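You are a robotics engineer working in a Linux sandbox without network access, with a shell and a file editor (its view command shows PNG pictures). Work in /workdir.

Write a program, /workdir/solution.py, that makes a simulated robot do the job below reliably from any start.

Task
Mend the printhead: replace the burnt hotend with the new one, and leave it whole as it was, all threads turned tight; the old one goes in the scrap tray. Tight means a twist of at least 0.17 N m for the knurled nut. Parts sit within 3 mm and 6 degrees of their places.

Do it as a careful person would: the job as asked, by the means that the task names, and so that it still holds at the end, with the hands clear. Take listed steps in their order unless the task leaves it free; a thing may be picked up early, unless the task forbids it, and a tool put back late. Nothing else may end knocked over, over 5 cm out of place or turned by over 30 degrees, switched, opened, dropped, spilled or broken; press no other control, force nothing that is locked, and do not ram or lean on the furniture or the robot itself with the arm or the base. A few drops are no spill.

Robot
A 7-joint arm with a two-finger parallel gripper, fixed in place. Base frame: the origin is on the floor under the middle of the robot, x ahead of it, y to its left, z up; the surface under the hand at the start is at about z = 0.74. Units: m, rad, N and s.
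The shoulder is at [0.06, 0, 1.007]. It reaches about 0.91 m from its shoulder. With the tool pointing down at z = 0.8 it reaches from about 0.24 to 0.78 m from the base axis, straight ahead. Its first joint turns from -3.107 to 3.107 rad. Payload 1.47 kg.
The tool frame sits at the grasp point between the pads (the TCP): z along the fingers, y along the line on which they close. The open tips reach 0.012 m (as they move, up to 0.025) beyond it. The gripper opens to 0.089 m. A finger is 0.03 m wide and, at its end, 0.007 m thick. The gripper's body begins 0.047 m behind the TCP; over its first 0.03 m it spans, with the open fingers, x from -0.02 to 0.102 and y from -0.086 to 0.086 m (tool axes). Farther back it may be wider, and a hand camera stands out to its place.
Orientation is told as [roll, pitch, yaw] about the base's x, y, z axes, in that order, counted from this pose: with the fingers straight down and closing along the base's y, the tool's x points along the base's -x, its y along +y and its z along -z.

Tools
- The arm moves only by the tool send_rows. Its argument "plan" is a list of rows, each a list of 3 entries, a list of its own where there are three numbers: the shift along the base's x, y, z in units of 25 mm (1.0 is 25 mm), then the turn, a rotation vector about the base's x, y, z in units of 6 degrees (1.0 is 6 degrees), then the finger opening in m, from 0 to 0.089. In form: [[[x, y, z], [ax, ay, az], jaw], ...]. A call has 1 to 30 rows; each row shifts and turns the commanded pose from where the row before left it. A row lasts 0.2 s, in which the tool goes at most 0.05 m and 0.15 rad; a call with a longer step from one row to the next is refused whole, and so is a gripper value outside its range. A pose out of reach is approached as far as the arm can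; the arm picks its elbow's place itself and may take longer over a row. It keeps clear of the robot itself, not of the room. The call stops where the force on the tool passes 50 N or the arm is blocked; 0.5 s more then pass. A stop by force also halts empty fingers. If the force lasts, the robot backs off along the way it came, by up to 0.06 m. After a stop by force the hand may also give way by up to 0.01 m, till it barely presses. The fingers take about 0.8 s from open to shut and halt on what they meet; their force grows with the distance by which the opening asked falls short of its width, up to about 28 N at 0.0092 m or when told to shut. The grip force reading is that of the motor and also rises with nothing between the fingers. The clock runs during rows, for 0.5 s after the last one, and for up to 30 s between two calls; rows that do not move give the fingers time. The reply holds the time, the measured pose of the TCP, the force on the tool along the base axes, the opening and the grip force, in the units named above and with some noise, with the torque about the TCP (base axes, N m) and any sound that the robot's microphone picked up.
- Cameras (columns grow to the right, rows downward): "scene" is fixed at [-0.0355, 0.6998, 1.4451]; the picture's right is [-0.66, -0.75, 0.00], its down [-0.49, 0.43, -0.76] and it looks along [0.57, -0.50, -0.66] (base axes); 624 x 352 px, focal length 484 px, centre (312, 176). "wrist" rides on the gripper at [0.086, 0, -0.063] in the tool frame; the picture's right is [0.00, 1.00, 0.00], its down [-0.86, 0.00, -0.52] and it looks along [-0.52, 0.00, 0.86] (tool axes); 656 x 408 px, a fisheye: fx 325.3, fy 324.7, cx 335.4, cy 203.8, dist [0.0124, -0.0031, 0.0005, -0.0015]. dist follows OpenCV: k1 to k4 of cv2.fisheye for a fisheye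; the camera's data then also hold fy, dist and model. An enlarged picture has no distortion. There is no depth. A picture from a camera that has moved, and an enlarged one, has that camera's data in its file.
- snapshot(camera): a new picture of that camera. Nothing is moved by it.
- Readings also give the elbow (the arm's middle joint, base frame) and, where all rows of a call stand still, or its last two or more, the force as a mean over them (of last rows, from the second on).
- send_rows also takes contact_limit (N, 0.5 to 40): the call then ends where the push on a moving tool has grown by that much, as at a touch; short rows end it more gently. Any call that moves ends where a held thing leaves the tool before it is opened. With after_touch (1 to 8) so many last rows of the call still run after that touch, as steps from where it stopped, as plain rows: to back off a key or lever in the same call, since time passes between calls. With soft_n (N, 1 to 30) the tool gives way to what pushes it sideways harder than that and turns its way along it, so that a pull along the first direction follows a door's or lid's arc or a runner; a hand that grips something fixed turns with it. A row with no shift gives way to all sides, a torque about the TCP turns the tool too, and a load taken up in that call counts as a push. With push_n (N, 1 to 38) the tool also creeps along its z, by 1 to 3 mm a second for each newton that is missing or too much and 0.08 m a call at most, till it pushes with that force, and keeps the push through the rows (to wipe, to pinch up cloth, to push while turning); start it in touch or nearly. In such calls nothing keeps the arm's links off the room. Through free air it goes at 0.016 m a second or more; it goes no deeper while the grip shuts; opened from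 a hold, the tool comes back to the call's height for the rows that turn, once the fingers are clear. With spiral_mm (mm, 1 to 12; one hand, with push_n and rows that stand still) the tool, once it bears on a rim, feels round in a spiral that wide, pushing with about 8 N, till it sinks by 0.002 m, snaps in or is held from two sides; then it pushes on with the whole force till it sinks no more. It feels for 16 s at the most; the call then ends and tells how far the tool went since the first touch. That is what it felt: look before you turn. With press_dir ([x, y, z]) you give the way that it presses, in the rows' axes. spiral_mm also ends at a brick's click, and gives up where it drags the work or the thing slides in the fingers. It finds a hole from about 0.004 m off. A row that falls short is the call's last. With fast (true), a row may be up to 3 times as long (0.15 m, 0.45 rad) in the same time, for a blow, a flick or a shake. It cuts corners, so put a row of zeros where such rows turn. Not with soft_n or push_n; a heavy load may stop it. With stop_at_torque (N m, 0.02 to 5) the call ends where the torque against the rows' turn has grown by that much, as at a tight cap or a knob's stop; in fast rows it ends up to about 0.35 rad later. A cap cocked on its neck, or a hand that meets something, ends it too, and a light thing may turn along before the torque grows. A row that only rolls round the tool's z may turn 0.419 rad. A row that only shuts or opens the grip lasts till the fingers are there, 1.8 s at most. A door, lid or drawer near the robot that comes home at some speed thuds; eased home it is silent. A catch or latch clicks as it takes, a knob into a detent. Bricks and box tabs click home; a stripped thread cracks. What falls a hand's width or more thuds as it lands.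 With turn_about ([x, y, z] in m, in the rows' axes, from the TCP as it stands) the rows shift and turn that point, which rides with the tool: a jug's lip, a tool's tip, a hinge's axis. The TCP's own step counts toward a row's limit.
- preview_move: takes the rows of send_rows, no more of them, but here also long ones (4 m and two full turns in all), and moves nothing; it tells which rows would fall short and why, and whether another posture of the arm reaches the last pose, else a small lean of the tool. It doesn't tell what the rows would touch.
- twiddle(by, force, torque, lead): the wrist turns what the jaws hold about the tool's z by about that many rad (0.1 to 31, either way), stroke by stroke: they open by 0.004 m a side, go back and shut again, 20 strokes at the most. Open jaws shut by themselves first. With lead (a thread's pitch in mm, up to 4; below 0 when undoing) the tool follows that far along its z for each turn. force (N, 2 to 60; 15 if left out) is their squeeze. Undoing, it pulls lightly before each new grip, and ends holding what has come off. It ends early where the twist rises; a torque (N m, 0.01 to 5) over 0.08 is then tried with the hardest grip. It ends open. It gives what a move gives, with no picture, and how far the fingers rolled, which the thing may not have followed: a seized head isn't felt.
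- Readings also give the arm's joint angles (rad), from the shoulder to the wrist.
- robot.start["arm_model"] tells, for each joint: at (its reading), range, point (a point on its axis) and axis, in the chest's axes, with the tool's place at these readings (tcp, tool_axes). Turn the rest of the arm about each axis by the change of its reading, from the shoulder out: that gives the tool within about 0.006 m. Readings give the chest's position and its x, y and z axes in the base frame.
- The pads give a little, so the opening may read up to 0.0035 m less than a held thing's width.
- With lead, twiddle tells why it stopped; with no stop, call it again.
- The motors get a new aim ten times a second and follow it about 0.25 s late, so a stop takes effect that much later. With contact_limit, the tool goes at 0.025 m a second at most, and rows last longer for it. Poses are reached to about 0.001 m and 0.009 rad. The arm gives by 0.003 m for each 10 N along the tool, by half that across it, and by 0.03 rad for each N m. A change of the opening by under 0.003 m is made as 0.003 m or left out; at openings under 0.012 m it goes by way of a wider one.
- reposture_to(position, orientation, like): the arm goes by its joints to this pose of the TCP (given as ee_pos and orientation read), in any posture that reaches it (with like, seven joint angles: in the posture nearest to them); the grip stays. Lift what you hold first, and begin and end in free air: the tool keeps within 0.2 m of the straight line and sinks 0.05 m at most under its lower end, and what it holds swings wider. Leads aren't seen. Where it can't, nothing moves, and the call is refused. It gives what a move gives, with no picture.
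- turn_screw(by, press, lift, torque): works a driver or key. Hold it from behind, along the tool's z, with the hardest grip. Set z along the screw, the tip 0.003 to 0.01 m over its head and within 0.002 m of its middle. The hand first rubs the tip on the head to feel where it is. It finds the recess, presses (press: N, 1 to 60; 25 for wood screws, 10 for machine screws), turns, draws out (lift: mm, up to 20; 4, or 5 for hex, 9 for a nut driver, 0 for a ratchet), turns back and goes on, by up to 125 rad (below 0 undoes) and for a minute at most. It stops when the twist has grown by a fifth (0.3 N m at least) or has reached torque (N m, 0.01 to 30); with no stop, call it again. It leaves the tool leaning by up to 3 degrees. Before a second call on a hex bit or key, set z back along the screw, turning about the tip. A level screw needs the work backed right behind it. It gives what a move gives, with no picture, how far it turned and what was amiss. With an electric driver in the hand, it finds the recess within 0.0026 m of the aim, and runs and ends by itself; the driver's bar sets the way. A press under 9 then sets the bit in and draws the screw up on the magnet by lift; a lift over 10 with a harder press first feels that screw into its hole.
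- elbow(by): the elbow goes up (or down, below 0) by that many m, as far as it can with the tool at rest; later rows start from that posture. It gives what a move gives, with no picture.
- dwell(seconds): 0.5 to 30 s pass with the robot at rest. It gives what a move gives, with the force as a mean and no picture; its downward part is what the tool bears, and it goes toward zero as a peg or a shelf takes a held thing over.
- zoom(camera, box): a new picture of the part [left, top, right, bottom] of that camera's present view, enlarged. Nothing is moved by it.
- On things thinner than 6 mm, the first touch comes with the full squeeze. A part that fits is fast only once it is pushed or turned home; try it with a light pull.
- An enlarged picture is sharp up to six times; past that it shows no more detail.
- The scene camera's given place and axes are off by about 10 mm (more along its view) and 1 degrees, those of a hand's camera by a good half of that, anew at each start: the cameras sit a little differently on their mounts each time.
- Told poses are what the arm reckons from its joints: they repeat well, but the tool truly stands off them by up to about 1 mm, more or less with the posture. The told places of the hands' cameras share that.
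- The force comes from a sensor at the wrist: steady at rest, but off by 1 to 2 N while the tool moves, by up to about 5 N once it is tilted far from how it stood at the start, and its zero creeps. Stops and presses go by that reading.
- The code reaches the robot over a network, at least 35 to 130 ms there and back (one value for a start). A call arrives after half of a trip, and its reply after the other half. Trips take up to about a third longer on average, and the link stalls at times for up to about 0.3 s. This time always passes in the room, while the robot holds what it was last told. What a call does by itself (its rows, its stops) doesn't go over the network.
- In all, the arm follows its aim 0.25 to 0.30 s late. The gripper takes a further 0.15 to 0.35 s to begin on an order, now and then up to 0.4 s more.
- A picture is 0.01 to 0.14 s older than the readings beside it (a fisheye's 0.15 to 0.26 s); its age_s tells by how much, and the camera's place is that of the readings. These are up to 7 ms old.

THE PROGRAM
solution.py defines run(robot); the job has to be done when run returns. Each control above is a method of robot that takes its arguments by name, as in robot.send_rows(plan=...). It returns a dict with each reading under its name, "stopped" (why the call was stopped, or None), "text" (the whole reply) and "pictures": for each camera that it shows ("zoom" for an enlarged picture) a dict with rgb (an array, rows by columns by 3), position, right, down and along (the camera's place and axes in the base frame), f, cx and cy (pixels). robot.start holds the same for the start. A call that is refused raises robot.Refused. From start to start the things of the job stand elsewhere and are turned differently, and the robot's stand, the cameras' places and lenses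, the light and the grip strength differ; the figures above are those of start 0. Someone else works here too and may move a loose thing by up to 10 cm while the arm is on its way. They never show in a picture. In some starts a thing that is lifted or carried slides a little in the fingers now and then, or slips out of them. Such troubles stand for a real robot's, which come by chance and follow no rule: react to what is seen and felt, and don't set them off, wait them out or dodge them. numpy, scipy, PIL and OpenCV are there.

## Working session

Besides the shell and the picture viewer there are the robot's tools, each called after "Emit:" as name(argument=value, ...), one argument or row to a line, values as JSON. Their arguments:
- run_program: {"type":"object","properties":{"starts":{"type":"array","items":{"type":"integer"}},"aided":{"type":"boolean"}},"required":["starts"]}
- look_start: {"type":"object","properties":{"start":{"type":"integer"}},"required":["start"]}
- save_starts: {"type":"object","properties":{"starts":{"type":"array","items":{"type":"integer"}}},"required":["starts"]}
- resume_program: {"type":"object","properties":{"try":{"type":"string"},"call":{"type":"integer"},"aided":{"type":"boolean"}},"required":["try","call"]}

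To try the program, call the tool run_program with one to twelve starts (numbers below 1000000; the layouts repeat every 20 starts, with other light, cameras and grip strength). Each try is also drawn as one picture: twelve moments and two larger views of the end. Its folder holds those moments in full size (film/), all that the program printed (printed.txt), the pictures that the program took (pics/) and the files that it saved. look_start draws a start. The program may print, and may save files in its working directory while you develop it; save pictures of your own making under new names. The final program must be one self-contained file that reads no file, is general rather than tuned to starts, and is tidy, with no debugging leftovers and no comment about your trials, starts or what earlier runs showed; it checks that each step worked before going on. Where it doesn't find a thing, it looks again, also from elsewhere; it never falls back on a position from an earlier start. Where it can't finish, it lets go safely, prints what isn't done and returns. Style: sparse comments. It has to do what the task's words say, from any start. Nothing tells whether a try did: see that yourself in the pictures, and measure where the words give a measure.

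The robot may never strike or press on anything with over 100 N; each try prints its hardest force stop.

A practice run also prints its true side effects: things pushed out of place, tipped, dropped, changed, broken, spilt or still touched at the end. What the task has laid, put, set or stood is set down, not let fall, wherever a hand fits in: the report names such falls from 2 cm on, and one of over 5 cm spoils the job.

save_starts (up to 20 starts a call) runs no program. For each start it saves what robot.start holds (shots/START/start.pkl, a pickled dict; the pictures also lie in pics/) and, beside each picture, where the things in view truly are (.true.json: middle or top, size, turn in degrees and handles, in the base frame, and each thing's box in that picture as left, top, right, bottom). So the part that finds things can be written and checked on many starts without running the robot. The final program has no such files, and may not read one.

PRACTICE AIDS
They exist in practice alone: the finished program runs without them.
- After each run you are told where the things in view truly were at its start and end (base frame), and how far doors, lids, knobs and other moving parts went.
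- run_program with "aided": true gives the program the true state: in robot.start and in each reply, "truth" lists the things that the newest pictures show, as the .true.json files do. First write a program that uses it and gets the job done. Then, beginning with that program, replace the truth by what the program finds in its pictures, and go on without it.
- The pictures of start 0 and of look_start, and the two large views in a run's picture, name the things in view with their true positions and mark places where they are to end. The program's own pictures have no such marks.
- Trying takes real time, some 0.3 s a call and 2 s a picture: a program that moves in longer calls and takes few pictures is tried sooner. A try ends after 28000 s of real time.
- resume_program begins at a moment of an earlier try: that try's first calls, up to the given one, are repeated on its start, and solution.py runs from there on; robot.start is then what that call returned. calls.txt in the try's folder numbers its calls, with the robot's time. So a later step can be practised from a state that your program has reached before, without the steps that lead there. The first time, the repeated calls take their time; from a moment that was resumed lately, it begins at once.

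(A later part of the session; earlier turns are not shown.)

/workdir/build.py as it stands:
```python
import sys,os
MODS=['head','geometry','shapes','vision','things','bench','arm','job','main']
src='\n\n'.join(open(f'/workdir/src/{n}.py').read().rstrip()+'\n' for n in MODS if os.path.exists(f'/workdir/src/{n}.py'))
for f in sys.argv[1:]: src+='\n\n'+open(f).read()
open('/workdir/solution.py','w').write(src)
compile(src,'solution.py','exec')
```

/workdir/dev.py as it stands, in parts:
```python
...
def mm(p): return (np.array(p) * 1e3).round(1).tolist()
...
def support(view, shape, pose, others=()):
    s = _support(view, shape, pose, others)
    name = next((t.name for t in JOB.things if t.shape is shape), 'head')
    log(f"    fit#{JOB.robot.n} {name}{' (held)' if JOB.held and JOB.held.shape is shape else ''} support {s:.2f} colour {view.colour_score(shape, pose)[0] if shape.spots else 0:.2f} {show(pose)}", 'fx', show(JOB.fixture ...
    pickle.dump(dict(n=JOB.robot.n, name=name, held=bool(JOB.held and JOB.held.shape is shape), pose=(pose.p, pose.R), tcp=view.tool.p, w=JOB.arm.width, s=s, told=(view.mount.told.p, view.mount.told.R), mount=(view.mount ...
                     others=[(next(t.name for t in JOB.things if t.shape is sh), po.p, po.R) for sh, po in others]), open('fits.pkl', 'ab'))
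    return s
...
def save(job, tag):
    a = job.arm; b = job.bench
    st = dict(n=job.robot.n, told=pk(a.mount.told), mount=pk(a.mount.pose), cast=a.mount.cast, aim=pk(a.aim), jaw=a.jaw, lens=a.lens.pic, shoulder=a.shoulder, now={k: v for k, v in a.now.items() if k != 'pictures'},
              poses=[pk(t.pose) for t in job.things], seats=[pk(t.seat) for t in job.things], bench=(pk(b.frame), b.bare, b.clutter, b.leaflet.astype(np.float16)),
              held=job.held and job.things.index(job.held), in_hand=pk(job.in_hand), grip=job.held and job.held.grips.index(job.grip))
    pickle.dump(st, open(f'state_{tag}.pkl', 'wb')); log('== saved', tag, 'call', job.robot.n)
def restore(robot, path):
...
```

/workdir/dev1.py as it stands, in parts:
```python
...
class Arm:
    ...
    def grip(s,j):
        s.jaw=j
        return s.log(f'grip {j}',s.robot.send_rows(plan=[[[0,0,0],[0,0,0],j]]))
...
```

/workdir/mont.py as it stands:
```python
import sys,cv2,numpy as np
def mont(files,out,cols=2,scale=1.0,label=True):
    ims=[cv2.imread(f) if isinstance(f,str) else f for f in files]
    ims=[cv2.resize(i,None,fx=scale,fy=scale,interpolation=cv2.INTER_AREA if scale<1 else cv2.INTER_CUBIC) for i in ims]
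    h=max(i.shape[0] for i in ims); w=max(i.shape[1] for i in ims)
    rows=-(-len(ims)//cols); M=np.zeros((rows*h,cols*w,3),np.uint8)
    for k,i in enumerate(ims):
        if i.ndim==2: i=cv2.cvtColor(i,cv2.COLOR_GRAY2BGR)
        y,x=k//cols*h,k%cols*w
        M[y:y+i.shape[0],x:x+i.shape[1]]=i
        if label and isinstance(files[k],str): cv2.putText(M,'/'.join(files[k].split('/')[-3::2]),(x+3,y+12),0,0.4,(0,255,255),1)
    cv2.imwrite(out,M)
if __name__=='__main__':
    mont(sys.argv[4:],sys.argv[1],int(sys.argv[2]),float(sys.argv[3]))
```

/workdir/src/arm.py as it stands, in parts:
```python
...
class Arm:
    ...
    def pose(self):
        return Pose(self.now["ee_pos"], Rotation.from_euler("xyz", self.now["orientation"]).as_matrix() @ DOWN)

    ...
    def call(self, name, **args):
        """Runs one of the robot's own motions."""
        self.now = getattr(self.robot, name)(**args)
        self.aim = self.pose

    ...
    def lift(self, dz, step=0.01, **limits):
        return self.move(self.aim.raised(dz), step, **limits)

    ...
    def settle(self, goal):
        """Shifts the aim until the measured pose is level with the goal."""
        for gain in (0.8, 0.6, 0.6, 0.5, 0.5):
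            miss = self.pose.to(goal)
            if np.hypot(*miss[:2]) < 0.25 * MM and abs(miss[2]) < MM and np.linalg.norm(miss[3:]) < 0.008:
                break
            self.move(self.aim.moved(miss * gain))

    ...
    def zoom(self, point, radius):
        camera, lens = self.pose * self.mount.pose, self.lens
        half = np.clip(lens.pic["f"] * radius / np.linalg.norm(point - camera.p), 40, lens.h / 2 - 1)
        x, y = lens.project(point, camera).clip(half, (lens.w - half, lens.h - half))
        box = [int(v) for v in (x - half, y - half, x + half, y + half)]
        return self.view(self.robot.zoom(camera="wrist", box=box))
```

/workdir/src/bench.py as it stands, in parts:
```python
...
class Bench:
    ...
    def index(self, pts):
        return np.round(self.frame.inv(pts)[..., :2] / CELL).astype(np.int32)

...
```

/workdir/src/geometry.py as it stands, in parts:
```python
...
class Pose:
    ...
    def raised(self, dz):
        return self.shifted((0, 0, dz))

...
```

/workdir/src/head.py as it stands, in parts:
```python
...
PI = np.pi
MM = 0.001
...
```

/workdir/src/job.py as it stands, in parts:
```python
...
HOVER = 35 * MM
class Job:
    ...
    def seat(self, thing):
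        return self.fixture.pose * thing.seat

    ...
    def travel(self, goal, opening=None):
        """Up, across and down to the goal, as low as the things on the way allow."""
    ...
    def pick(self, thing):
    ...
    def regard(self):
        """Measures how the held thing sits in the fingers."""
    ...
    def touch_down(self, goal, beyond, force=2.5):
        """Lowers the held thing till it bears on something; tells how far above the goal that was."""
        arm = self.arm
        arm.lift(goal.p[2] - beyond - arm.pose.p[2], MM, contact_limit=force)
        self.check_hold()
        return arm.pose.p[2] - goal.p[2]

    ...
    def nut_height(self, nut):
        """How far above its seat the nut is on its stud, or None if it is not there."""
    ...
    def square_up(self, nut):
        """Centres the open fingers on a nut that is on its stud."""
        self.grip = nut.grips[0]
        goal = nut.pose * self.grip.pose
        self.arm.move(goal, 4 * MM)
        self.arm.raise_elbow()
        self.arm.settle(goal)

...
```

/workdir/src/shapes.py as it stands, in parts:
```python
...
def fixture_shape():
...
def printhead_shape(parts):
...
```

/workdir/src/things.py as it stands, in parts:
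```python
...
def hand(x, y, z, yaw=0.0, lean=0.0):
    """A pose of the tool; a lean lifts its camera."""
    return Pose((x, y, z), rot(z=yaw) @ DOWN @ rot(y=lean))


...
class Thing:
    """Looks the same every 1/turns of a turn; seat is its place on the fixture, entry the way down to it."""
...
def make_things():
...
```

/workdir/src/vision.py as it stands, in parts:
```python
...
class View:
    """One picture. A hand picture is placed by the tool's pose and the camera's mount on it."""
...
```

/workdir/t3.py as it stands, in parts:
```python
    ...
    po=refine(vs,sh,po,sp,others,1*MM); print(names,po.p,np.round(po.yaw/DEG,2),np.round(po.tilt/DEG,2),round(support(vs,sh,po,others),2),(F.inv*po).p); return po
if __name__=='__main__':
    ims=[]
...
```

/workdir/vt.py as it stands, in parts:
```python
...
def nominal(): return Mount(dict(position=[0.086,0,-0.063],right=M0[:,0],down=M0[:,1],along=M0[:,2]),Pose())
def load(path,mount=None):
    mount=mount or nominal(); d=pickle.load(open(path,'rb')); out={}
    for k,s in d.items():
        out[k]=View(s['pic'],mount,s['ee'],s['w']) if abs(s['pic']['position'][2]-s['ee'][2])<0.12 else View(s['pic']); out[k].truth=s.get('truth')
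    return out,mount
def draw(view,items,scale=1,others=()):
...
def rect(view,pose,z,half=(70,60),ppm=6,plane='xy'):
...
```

```bash
cd /workdir && cat > e3.py <<'EOF'
def run(robot):
    job = restore(robot, '/workdir/runs/012_start0/state_closed.pkl'); arm = job.arm
    for k, nut in enumerate(job.nuts):
        job.pick(nut)
        target = job.seat(nut)
        job.travel((target * job.in_hand.inv).raised(nut.entry + 8 * MM))
        job.regard()
        goal = target * job.in_hand.inv
        arm.settle(goal.raised(nut.entry + 2 * MM))
        job.regard()
        gap = job.touch_down(goal, 0, 3)
        print('gap', round(gap / MM, 1), arm.now['ft_force'])
        save(job, f'on{k}')
        for i in range(6):
            arm.call('twiddle', by=4 * PI, force=20, torque=0.25, lead=1.0)
            print(mm(arm.pose.p - goal.p), arm.stopped, arm.now['text'].split('\n')[-3:])
            stopped = arm.stopped
            arm.jaw = job.grip.opening
            job.held = None
            nut.pose = target.raised(arm.pose.p[2] - goal.p[2])
            job.square_up(nut)
            print('h', job.nut_height(nut))
            if stopped: break
            job.square_up(nut)
        arm.lift(HOVER)
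        print('h', job.nut_height(nut))
EOF
python3 build.py dev.py e3.py
```

```text
(no output)
```

Emit:
resume_program(
  try="012_start0",
  call=357,
  aided=true,
)

```text
start 0: the program ran to its end; ended at 1000 s after 60 calls; force stops 0; side effects: none; picture: runs/014_start0/film.png
truly, at the start (base frame, m): new hotend middle [0.482, 0.379, 0.751], turned 98.0 degrees; purple clamp middle [0.465, 0.27, 0.774], turned -90.0 degrees; black fan middle [0.465, 0.27, 0.793], turned -90.0 degrees; grey fan cover middle [0.465, 0.27, 0.798], turned -90.0 degrees; knurled nut middle [0.465, 0.303, 0.813], turned -90.0 degrees; knurled nut middle [0.465, 0.237, 0.813], turned -90.0 degrees; burnt hotend middle [0.458, 0.27, 0.769], turned -90.0 degrees; scrap tray top [0.453, 0.48, 0.744], turned -84.0 degrees; leaflet middle [0.691, 0.235, 0.873], turned -88.0 degrees
truly, at the end (base frame, m): new hotend middle [0.459, 0.269, 0.769], turned -90.0 degrees; purple clamp middle [0.465, 0.27, 0.774], turned -90.0 degrees; black fan middle [0.465, 0.27, 0.793], turned -91.0 degrees; grey fan cover middle [0.465, 0.27, 0.798], turned -90.0 degrees; knurled nut middle [0.489, 0.412, 0.752], turned 61.0 degrees; knurled nut middle [0.472, 0.251, 0.819], turned 28.0 degrees; burnt hotend middle [0.448, 0.483, 0.755], turned 6.0 degrees; scrap tray top [0.453, 0.482, 0.744], turned -83.0 degrees; scrap tray middle [0.453, 0.482, 0.753], turned -83.0 degrees; leaflet middle [0.691, 0.235, 0.873], turned -88.0 degrees
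gap 6.3 [0.2, -0.4, 0.7]
[0.9, 0.7, 8.4] the grip shut on nothing ['fingers rolled: 4.538', 'strokes: 2', 'stopped: the grip shut on nothing']
h 0.003980547351483343
h 0.0006433960664864458
gap 6.8 [0.1, -0.3, 1.0]
[0.2, 0.9, 3.4] the grip shut on nothing ['fingers rolled: 4.363', 'strokes: 2', 'stopped: the grip shut on nothing']
h None
h None
```

View /workdir/runs/014_start0/film.png

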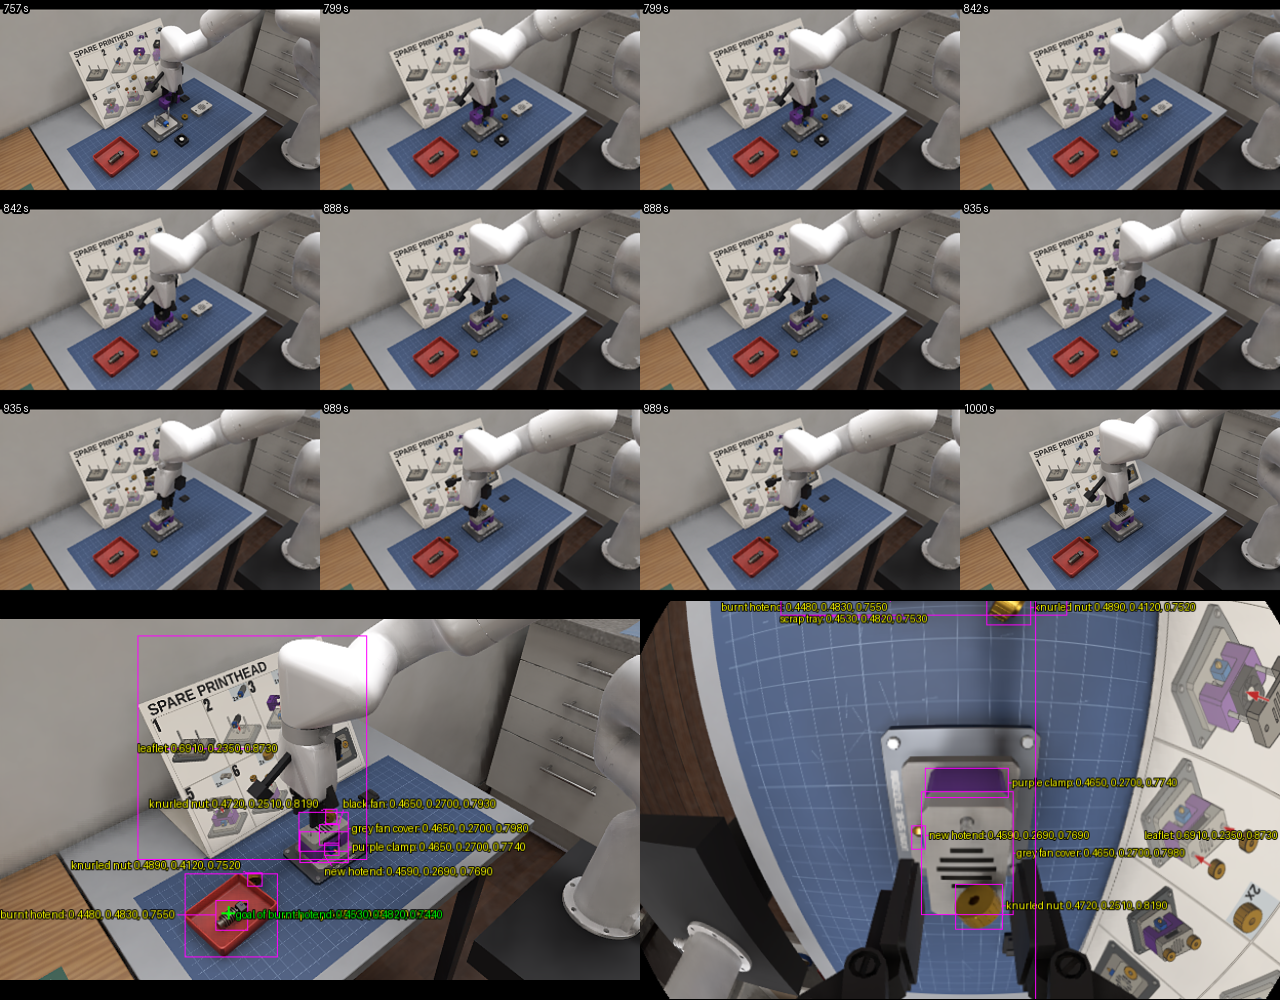

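```bash
cd /workdir && cut -c1-250 runs/014_start0/log.txt; ls runs/014_start0/pics | tail -20
```

```text
  358  {'n': 8, 'd': [-28.9, -100.1, -27.7]} t890.5 [0.4359,0.1696,0.8249] [-0.002,-0.007,-1.576] [0.2,-0.5,0.5] 0.0355 j3,7 1.962 -1.286 
  359  {'contact_limit': 8, 'n': 4, 'd': [0.0, 0.0, -21.2]} t892.2 [0.4369,0.1698,0.8034] [0.0,-0.007,-1.576] [0.3,-0.6,0.6] 0.0355 j3,7 2.063 -1.398 
    fit#360 nut support 0.85 colour 0.82 [436.4, 177.5, 740.0] yaw -90.4 tilt 0.0 fx [92.6, -28.0, 0.0] yaw 0.0 tilt 0.0
  361  {'n': 1, 'd': [0.0, 7.4, -8.0]} t893.5 [0.4362,0.1775,0.796] [-0.002,-0.007,-1.576] [0.0,-0.1,0.7] 0.0355 j3,7 2.108 -1.417 
  362  {'contact_limit': 6, 'n': 7, 'd': [0.0, 0.0, -27.0]} t895.6 [0.437,0.177,0.7689] [0.0,-0.007,-1.576] [0.3,-0.5,0.7] 0.0355 j3,7 2.225 -1.517 
    fit#363 nut support 0.86 colour 0.41 [436.2, 177.1, 740.0] yaw -90.4 tilt 0.0 fx [93.0, -28.2, 0.0] yaw -0.0 tilt 0.0
  364  {'n': 1, 'd': [-0.6, 0.0, 0.1]} t896.8 [0.4353,0.1771,0.7689] [-0.001,0.005,-1.576] [0.1,-0.5,0.6] 0.0355 j3,7 2.229 -1.529 
  365  {'n': 1, 'd': [0.6, -0.0, 0.1]} t897.6 [0.4362,0.1777,0.769] [-0.001,0.005,-1.576] [0.2,-0.6,0.7] 0.0355 j3,7 2.232 -1.531 
  366  {'n': 1, 'd': [0.0, -0.4, 0.0]} t898.5 [0.436,0.1767,0.7691] [0.005,-0.002,-1.576] [-0.4,-0.4,0.3] 0.0355 j3,7 2.224 -1.522 
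  367  {'n': 1, 'd': [0.1, 0.2, -0.0]} t899.4 [0.4361,0.1768,0.7691] [0.005,0.0,-1.576] [-0.3,-0.5,0.3] 0.0355 j3,7 2.224 -1.522 
  368  {'n': 1, 'd': [0.1, 0.1, -0.0]} t900.3 [0.4362,0.1766,0.769] [-0.007,-0.002,-1.585] [0.1,-0.4,0.5] 0.0355 j3,7 2.225 -1.517 
  369  {'n': 1, 'd': [0.0, 0.0, 0.0]} t901.7 [0.4361,0.177,0.769] [-0.007,-0.002,-1.585] [-0.1,-0.2,0.7] 0.0248 j3,7 2.225 -1.517 
  370  {'n': 4, 'd': [0.0, 0.0, 6.0]} t903.2 [0.4363,0.1771,0.7744] [-0.007,-0.002,-1.585] [0.3,-0.1,-0.1] 0.0248 j3,7 2.201 -1.499 
  371  {'n': 6, 'd': [0.0, 0.0, 51.0]} t905.1 [0.4363,0.1772,0.8258] [-0.007,-0.002,-1.583] [0.3,-0.3,0.2] 0.0248 j3,7 1.955 -1.307 
  372  {'n': 6, 'd': [28.3, 59.4, 28.0]} t906.9 [0.4652,0.2369,0.8535] [-0.005,-0.002,-1.576] [0.2,-0.1,0.0] 0.0248 j3,7 2.091 -1.307 
    fit#373 nut (held) support 0.67 colour 0.47 [464.9, 229.4, 819.0] yaw -90.2 tilt 3.5 fx [40.5, 0.1, 79.0] yaw 0.2 tilt 3.5
  374  {'n': 1, 'd': [-0.2, 4.3, 0.3]} t908.3 [0.4652,0.2412,0.8546] [0.005,0.045,-1.576] [0.0,-0.5,0.1] 0.0248 j3,7 2.094 -1.33 
  375  {'n': 1, 'd': [-0.2, 0.7, -0.4]} t909.2 [0.4644,0.2417,0.8546] [-0.002,0.049,-1.576] [0.1,-0.4,-0.1] 0.0248 j3,7 2.098 -1.335 
  376  {'n': 1, 'd': [0.3, 0.4, -0.4]} t910.1 [0.4647,0.2422,0.8534] [0.003,0.056,-1.576] [0.1,-0.2,-0.1] 0.0248 j3,7 2.101 -1.342 
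    fit#377 nut (held) support 0.65 colour 0.47 [464.8, 236.7, 818.5] yaw -90.3 tilt 1.0 fx [33.1, -0.1, 78.5] yaw 0.1 tilt 1.0
  378  {'contact_limit': 3, 'n': 13, 'd': [0.0, 0.0, -12.5]} t912.7 [0.4647,0.2412,0.8472] [0.003,0.056,-1.576] [0.2,-0.4,0.7] 0.0248 j3,7 2.112 -1.358 ['stopped in row 8: the force on the tool changed by as much as was asked; the commanded pose now 
== saved on0 call 378
  379 twiddle {'by': 12.566370614359172, 'force': 20, 'torque': 0.25, 'lead': 1.0} t935.3 [0.4658,0.243,0.8493] [-0.059,0.01,-2.974] [-0.2,0.1,1.1] 0.0121 j3,7 1.874 -0.131 ['fingers rolled: 4.538', 'strokes: 2', 'stopped: the grip shut on nothing', 
  380  {'n': 11, 'd': [-1.0, -6.1, -5.9]} t938.2 [0.4638,0.2359,0.8431] [0.002,0.0,-1.58] [0.2,-0.6,0.6] 0.036 j3,7 2.112 -1.314 
  381 elbow {'by': 0.15} t939.3 [0.4639,0.236,0.8429] [0.002,0.0,-1.581] [0.1,-0.2,0.8] 0.036 j3,7 2.241 -1.25 ['out of reach, approached as far as the arm can: row 1']
  382  {'n': 1, 'd': [0.8, 0.7, 0.4]} t940.1 [0.4647,0.2368,0.8433] [0.002,0.0,-1.573] [0.4,-0.3,0.7] 0.036 j3,7 2.244 -1.26 
    fit#383 nut support 0.49 colour 0.09 [464.3, 236.4, 810.0] yaw -90.4 tilt 0.0 fx [33.5, -0.5, 70.0] yaw 0.0 tilt 0.0
  384  {'n': 4, 'd': [0.0, 0.0, 35.0]} t942.0 [0.465,0.2371,0.8788] [0.002,0.0,-1.573] [0.1,-0.5,0.5] 0.036 j3,7 2.215 -1.178 
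    fit#385 nut support 0.47 colour 0.13 [464.4, 236.4, 806.6] yaw -90.4 tilt 0.0 fx [33.5, -0.5, 66.6] yaw -0.0 tilt 0.0
  386  {'n': 12, 'd': [-82.9, 133.8, -74.3]} t945.4 [0.3828,0.371,0.8042] [0.002,0.0,-1.573] [0.2,-0.2,0.8] 0.036 j3,7 2.419 -1.005 
    fit#387 nut support 0.84 colour 1.00 [382.4, 376.5, 740.0] yaw -90.4 tilt 0.0 fx [-106.0, -83.4, -0.0] yaw 0.0 tilt 0.0
  388  {'n': 1, 'd': [0.6, 6.0, -8.0]} t946.7 [0.3836,0.3767,0.7958] [0.002,0.0,-1.573] [0.1,-0.5,0.3] 0.036 j3,7 2.436 -1.016 
  389  {'contact_limit': 6, 'n': 7, 'd': [0.0, 0.0, -27.0]} t948.7 [0.3827,0.3776,0.7691] [0.002,0.0,-1.573] [0.1,-0.2,0.7] 0.036 j3,7 2.503 -1.045 
    fit#390 nut support 0.86 colour 0.74 [382.5, 376.5, 740.0] yaw -90.4 tilt 0.0 fx [-106.0, -83.3, 0.0] yaw 0.0 tilt 0.0
  391  {'n': 1, 'd': [-0.2, -0.9, -0.1]} t950.0 [0.3828,0.3759,0.7689] [0.001,0.0,-1.574] [0.4,-0.5,0.7] 0.036 j3,7 2.501 -1.047 
  392  {'n': 1, 'd': [-0.2, 0.4, 0.1]} t950.9 [0.3831,0.3768,0.7691] [-0.005,0.007,-1.581] [0.1,-0.3,0.8] 0.036 j3,7 2.505 -1.049 
  393  {'n': 1, 'd': [-0.4, -0.2, -0.1]} t951.8 [0.3826,0.3761,0.7692] [-0.004,-0.005,-1.583] [0.1,-0.2,0.5] 0.036 j3,7 2.496 -1.035 
  394  {'n': 1, 'd': [-0.0, 0.2, -0.1]} t952.6 [0.382,0.3767,0.7692] [0.002,0.0,-1.573] [0.1,-0.2,0.7] 0.036 j3,7 2.499 -1.045 
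  395  {'n': 1, 'd': [0.3, -0.1, -0.1]} t953.5 [0.3825,0.3762,0.7691] [0.002,0.0,-1.583] [0.1,-0.3,0.5] 0.036 j3,7 2.498 -1.04 
  396  {'n': 1, 'd': [0.0, 0.0, 0.0]} t955.0 [0.3825,0.3762,0.769] [0.002,0.0,-1.583] [-0.1,-0.3,0.5] 0.0248 j3,7 2.498 -1.04 
  397  {'n': 4, 'd': [0.0, 0.0, 6.0]} t956.5 [0.3831,0.3764,0.7752] [0.002,0.0,-1.582] [0.4,-0.4,0.1] 0.0248 j3,7 2.485 -1.031 
  398  {'n': 2, 'd': [0.0, 0.0, 19.3]} t957.5 [0.3826,0.3762,0.7946] [0.002,0.002,-1.582] [0.1,-0.7,0.2] 0.0248 j3,7 2.443 -1.005 
  399  {'n': 9, 'd': [83.4, -73.0, 60.0]} t960.0 [0.4662,0.3039,0.8546] [0.0,-0.002,-1.578] [0.3,-0.5,0.2] 0.0248 j3,7 2.335 -1.168 
    fit#400 nut (held) support 0.57 colour 0.30 [466.0, 296.9, 820.4] yaw -90.3 tilt 4.0 fx [-27.0, 0.7, 80.4] yaw 0.1 tilt 4.0
  401  {'n': 1, 'd': [-0.6, 2.9, -0.8]} t961.3 [0.4653,0.3067,0.8532] [-0.005,0.052,-1.577] [0.2,-0.4,0.1] 0.0248 j3,7 2.351 -1.215 
  402  {'n': 1, 'd': [0.1, 0.5, 0.2]} t962.3 [0.4652,0.3071,0.854] [0.0,0.059,-1.576] [0.1,-0.5,-0.1] 0.0248 j3,7 2.347 -1.215 
  403  {'n': 1, 'd': [0.2, 0.3, -0.3]} t963.2 [0.4657,0.3074,0.8539] [0.0,0.072,-1.578] [0.1,-0.4,0.2] 0.0248 j3,7 2.353 -1.229 
  404  {'n': 1, 'd': [-0.1, 0.1, -0.2]} t964.0 [0.4655,0.3075,0.854] [0.0,0.072,-1.576] [0.1,-0.4,0.4] 0.0248 j3,7 2.353 -1.227 
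    fit#405 nut (held) support 0.80 colour 0.30 [465.3, 304.0, 820.2] yaw -90.3 tilt 3.3 fx [-34.1, 0.0, 80.2] yaw 0.1 tilt 3.3
  406  {'contact_limit': 3, 'n': 14, 'd': [0.0, 0.0, -13.4]} t966.7 [0.4657,0.3076,0.8474] [0.0,0.072,-1.576] [0.1,-0.3,1.0] 0.0248 j3,7 2.358 -1.241 ['stopped in row 8: the force on the tool changed by as much as was asked; the commanded pose now li
== saved on1 call 406
  407 twiddle {'by': 12.566370614359172, 'force': 20, 'torque': 0.25, 'lead': 1.0} t988.9 [0.4657,0.3084,0.844] [-0.061,0.024,-2.805] [0.3,-0.3,0.6] 0.0 j3,7 2.042 -0.185 ['fingers rolled: 4.363', 'strokes: 2', 'stopped: the grip shut on nothing', (0
  408  {'n': 10, 'd': [-0.4, -5.5, -5.6]} t991.6 [0.4658,0.3029,0.8383] [0.0,-0.002,-1.572] [0.3,-0.3,0.6] 0.036 j3,7 2.241 -1.253 
  409 elbow {'by': 0.15} t993.2 [0.4659,0.3029,0.8385] [0.002,-0.002,-1.576] [0.4,-0.5,1.1] 0.036 j3,7 2.934 -0.983 ['out of reach, approached as far as the arm can: row 1']
  410  {'n': 1, 'd': [-0.5, -0.0, -0.1]} t994.0 [0.4657,0.3029,0.8382] [0.0,0.0,-1.576] [0.3,-0.4,1.0] 0.036 j3,7 2.932 -0.984 
  411  {'n': 1, 'd': [-0.2, -0.0, 0.1]} t994.9 [0.465,0.3022,0.8382] [0.0,0.0,-1.576] [0.8,-0.6,0.6] 0.036 j3,7 2.88 -1.0 
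  412  {'n': 1, 'd': [0.2, 0.4, 0.1]} t995.8 [0.4656,0.3029,0.838] [0.0,-0.002,-1.576] [0.2,-0.5,0.6] 0.036 j3,7 2.88 -1.0 
  413  {'n': 1, 'd': [-0.1, -0.0, 0.2]} t996.6 [0.4654,0.3031,0.8384] [0.0,0.0,-1.58] [0.5,-0.3,1.0] 0.036 j3,7 2.819 -1.014 
  414  {'n': 1, 'd': [-0.0, -0.1, 0.0]} t997.5 [0.4655,0.3033,0.8385] [0.0,0.0,-1.583] [0.3,-0.5,0.7] 0.036 j3,7 2.819 -1.012 
    fit#415 nut support 0.31 colour 0.03 [464.8, 302.9, 818.1] yaw -90.4 tilt 0.0 fx [-33.0, -0.5, 78.1] yaw -0.0 tilt 0.0
  416  {'n': 4, 'd': [0.0, 0.0, 35.0]} t999.4 [0.4654,0.3024,0.8737] [0.0,0.002,-1.583] [0.3,-0.4,0.6] 0.036 j3,7 2.632 -1.035 
    fit#417 nut support 0.29 colour 0.03 [464.8, 302.4, 818.0] yaw -90.4 tilt 0.0 fx [-32.5, -0.5, 78.0] yaw 0.0 tilt 0.0
402_zoom.json
402_zoom.png
406_zoom.json
406_zoom.png
413_zoom.json
413_zoom.png
415_zoom.json
415_zoom.png
417_zoom.json
417_zoom.png
420_zoom.json
420_zoom.png
430_zoom.json
430_zoom.png
435_zoom.json
435_zoom.png
446_zoom.json
446_zoom.png
448_zoom.json
448_zoom.png
```

```bash
cd /workdir && cat > fitview.py <<'EOF'
from vt import *
def things_by_name():
    n,c,f,cl,b,nw,tr=make_things()
    d={t.name:t for t in [n[0],c,f,cl,b,nw,tr]}; d['fixture']=Thing('fixture',fixture_shape(),1); d['head']=Thing('head',printhead_shape([*n,c,cl]),1); return d
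TH=things_by_name()
def fits(run):
    out=[]
    with open(f'/workdir/runs/{run}/fits.pkl','rb') as f:
        while True:
            try: out.append(pickle.load(f))
            except EOFError: break
    return out
def calls_pics(run):
    return sorted(glob.glob(f'/workdir/runs/{run}/pics/*.png'))
def loadpic(p):
    j=json.load(open(p[:-4]+'.json')); j['rgb']=cv2.imread(p)[...,::-1]; return j
def view_of(run,f):
    best=None
    for p in calls_pics(run):
        if 'zoom' not in p: continue
        j=json.load(open(p[:-4]+'.json'))
        m=nominal(); m.told=Pose(*f['told']); m.pose=Pose(*f['mount']); m.cast=f['cast']
        tool=Pose(f['tcp'],np.array([j['right'],j['down'],j['along']]).T@m.told.R.T)
        d=np.linalg.norm(np.array(j['position'])-tool(m.told.p))
        if best is None or d<best[0]-1e-9: best=(d,p,m)
    return best
EOF
ls runs/014_start0/pics | tr '\n' ' '; cat runs/014_start0/pics/406_zoom.json; head -5 runs/014_start0/calls.txt; grep -n "zoom" runs/014_start0/calls.txt | tail -12
```

```text
389_zoom.json 389_zoom.png 392_zoom.json 392_zoom.png 402_zoom.json 402_zoom.png 406_zoom.json 406_zoom.png 413_zoom.json 413_zoom.png 415_zoom.json 415_zoom.png 417_zoom.json 417_zoom.png 420_zoom.json 420_zoom.png 430_zoom.json 430_zoom.png 435_zoom.json 435_zoom.png 446_zoom.json 446_zoom.png 448_zoom.json 448_zoom.png {"position": [0.4658, 0.3234, 0.9211], "right": [1.0, -0.0052, 0.0028], "down": [-0.0059, -0.8834, 0.4686], "along": [0.0001, -0.4686, -0.8834], "f": 594.4, "cx": 328.9, "cy": 179.6, "age_s": 0.194}1 2.8 s send_rows
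2 5.5 s reposture_to
3 6.6 s send_rows
4 6.7 s snapshot
5 9.8 s send_rows
360:360 892.4 s zoom
363:363 895.7 s zoom
373:373 907.1 s zoom
377:377 910.2 s zoom
383:383 940.3 s zoom
385:385 942.1 s zoom
387:387 945.5 s zoom
390:390 948.9 s zoom
400:400 960.1 s zoom
405:405 964.2 s zoom
415:415 997.6 s zoom
417:417 999.5 s zoom
```

```bash
cd /workdir && sed -i "s/pickle.dump(dict(n=JOB.robot.n, name=name,/pickle.dump(dict(key=[*view.pic['position'], view.pic['cx'], view.pic['cy'], view.pic['f']], n=JOB.robot.n, name=name,/" dev.py && cat > fitview.py <<'EOF'
from vt import *
def things_by_name():
    n,c,f,cl,b,nw,tr=make_things()
    d={t.name:t for t in [n[0],c,f,cl,b,nw,tr]}; d['fixture']=Thing('fixture',fixture_shape(),1); d['head']=Thing('head',printhead_shape([*n,c,cl]),1); return d
TH=things_by_name()
def fits(run):
    out=[]
    with open(f'/workdir/runs/{run}/fits.pkl','rb') as f:
        while True:
            try: out.append(pickle.load(f))
            except EOFError: break
    zs=sorted(glob.glob(f'/workdir/runs/{run}/pics/*zoom.png'),key=lambda p:int(os.path.basename(p).split('_')[0]))
    js=[json.load(open(p[:-4]+'.json')) for p in zs]
    keys=np.array([[*j['position'],j['cx']/1e3,j['cy']/1e3,j['f']/1e3] for j in js])
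    ns=sorted({f['n'] for f in out})
    for f in out:
        if 'key' in f: f['path']=zs[np.linalg.norm(keys-np.array(f['key'])/[1,1,1,1e3,1e3,1e3],axis=1).argmin()]
        else: f['path']=zs[ns.index(f['n'])]
    return out
def loadpic(p):
    j=json.load(open(p[:-4]+'.json')); j['rgb']=cv2.imread(p)[...,::-1]; return j
def view_of(f):
    m=nominal(); m.told=Pose(*f['told']); m.pose=Pose(*f['mount']); m.cast=f['cast']
    v=View(loadpic(f['path']),m,f['tcp'],f['w']); v.others=[(TH[n].shape,Pose(p,R)) for n,p,R in f['others']]; return v
def fitpic(f,pose=None,scale=1.5,crop=None):
    v=view_of(f); im=draw(v,[(TH[f['name']].shape,pose or Pose(*f['pose']))],scale,v.others)
    cv2.putText(im,f"{f['n']} {f['name']} {f['s']:.2f}",(4,16),0,0.55,(0,255,255),1); return im
if __name__=='__main__':
    F=[f for f in fits(sys.argv[1]) if str(f['n']) in sys.argv[3:]]
    mont([fitpic(f,scale=float(sys.argv[2])) for f in F],'/tmp/fit.png',2)
EOF
python3 fitview.py 014_start0 1.2 363 373 400 405
```

```text
(no output)
```

View /tmp/fit.png

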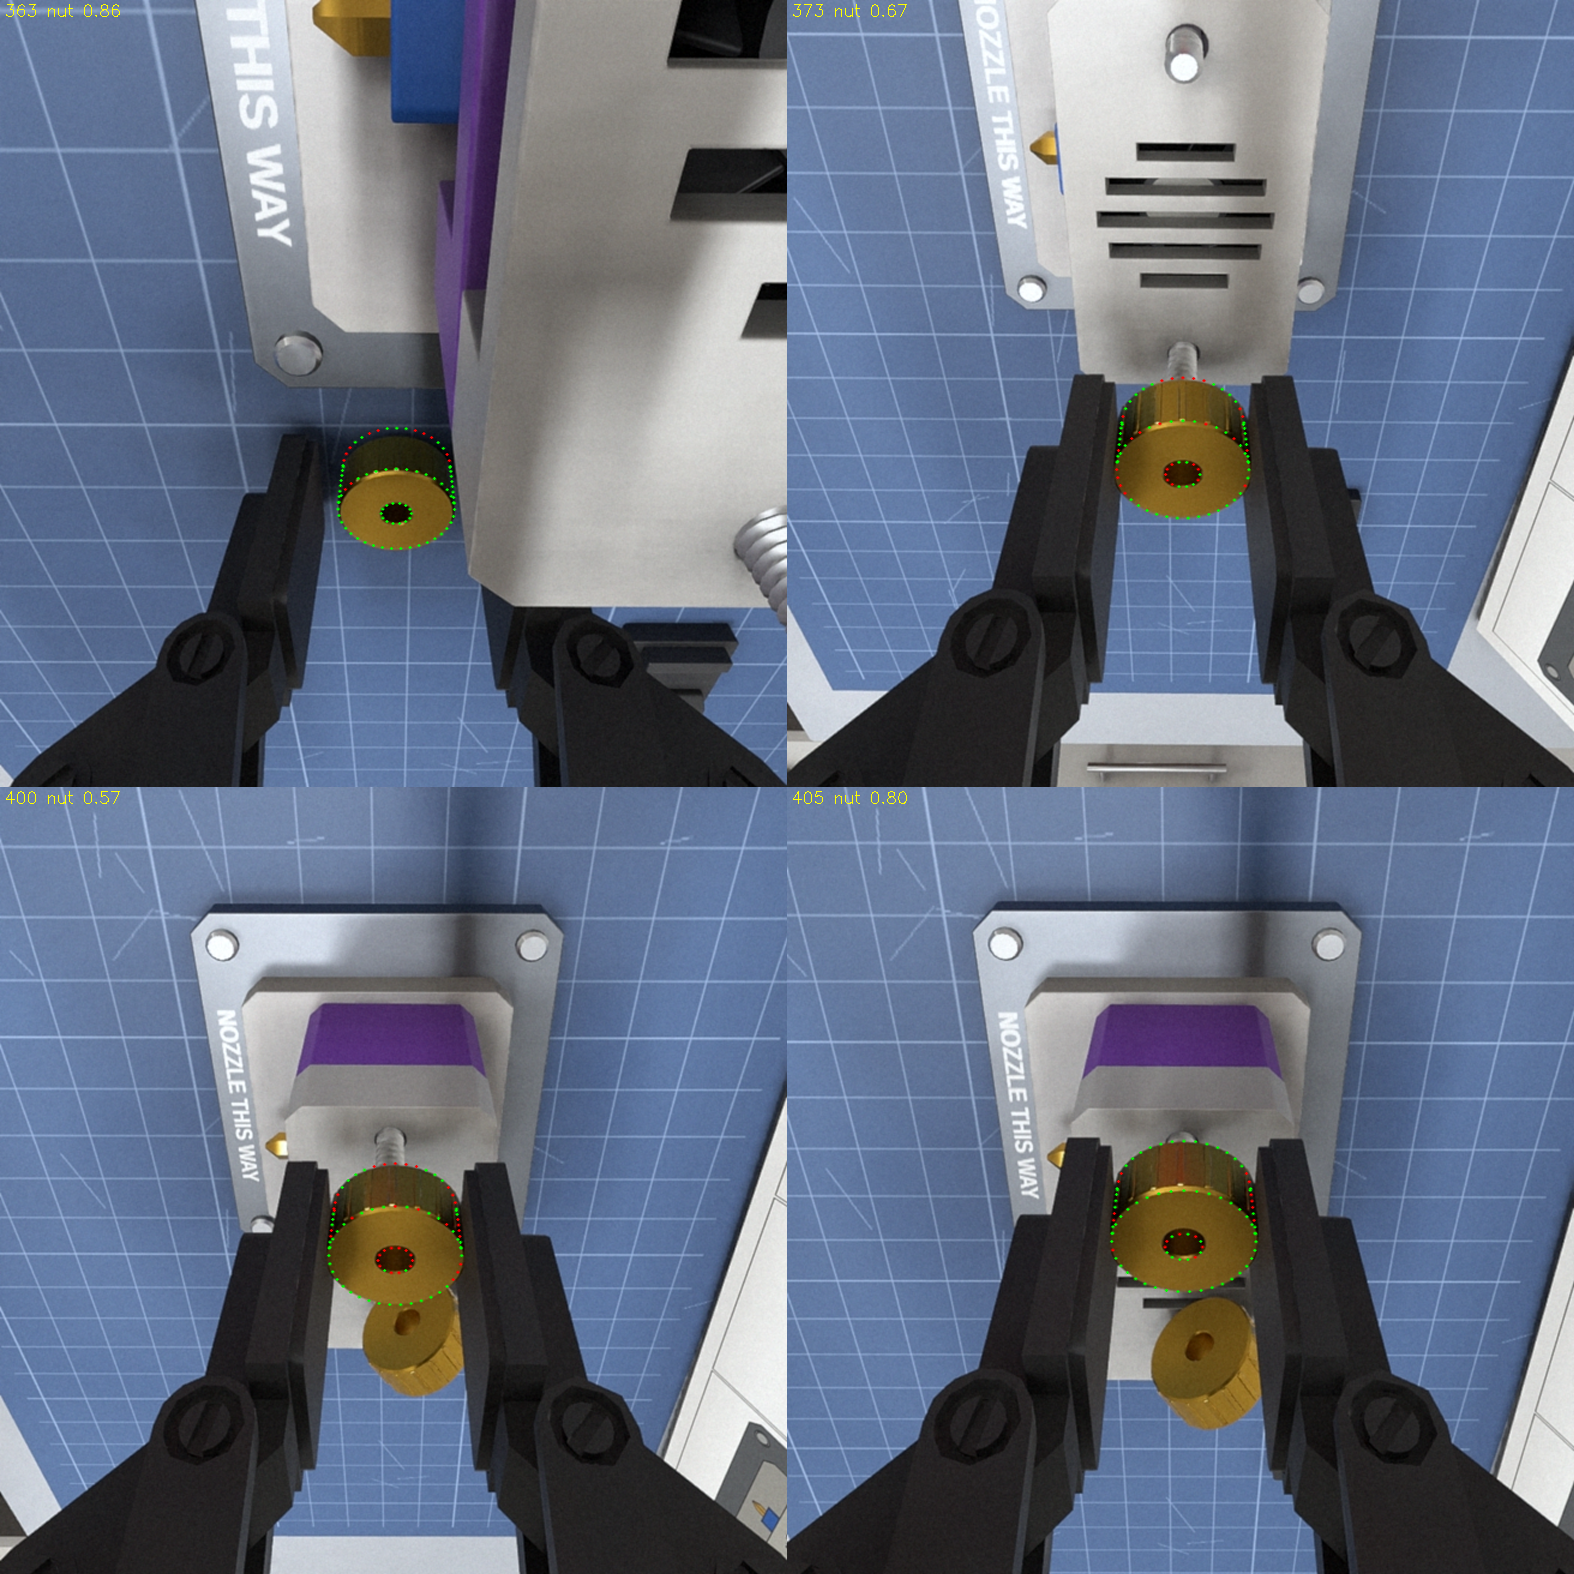

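```bash
cd /workdir && cat > t6.py <<'EOF'
from fitview import *
F={f['n']:f for f in fits('014_start0')}
ims=[]
for n in (373,405,390):
    f=F[n]; v=view_of(f)
    pose=v.tool*hand(0,0,29*MM).inv if f['held'] else Pose(*f['pose'])
    print(n, (v.tool.inv*Pose(*f['pose'])).p*1e3)
    ims.append(rect(v,pose,14,(20,20),14)); ims.append(rect(v,pose,0,(20,20),14))
mont(ims,'/tmp/fit.png',2)
EOF
python3 t6.py
```

```text
373 [-7.4518 -0.014  34.4923]
405 [-5.8916 -0.1268 33.4251]
390 [-1.1054 -0.2113 29.0945]
```

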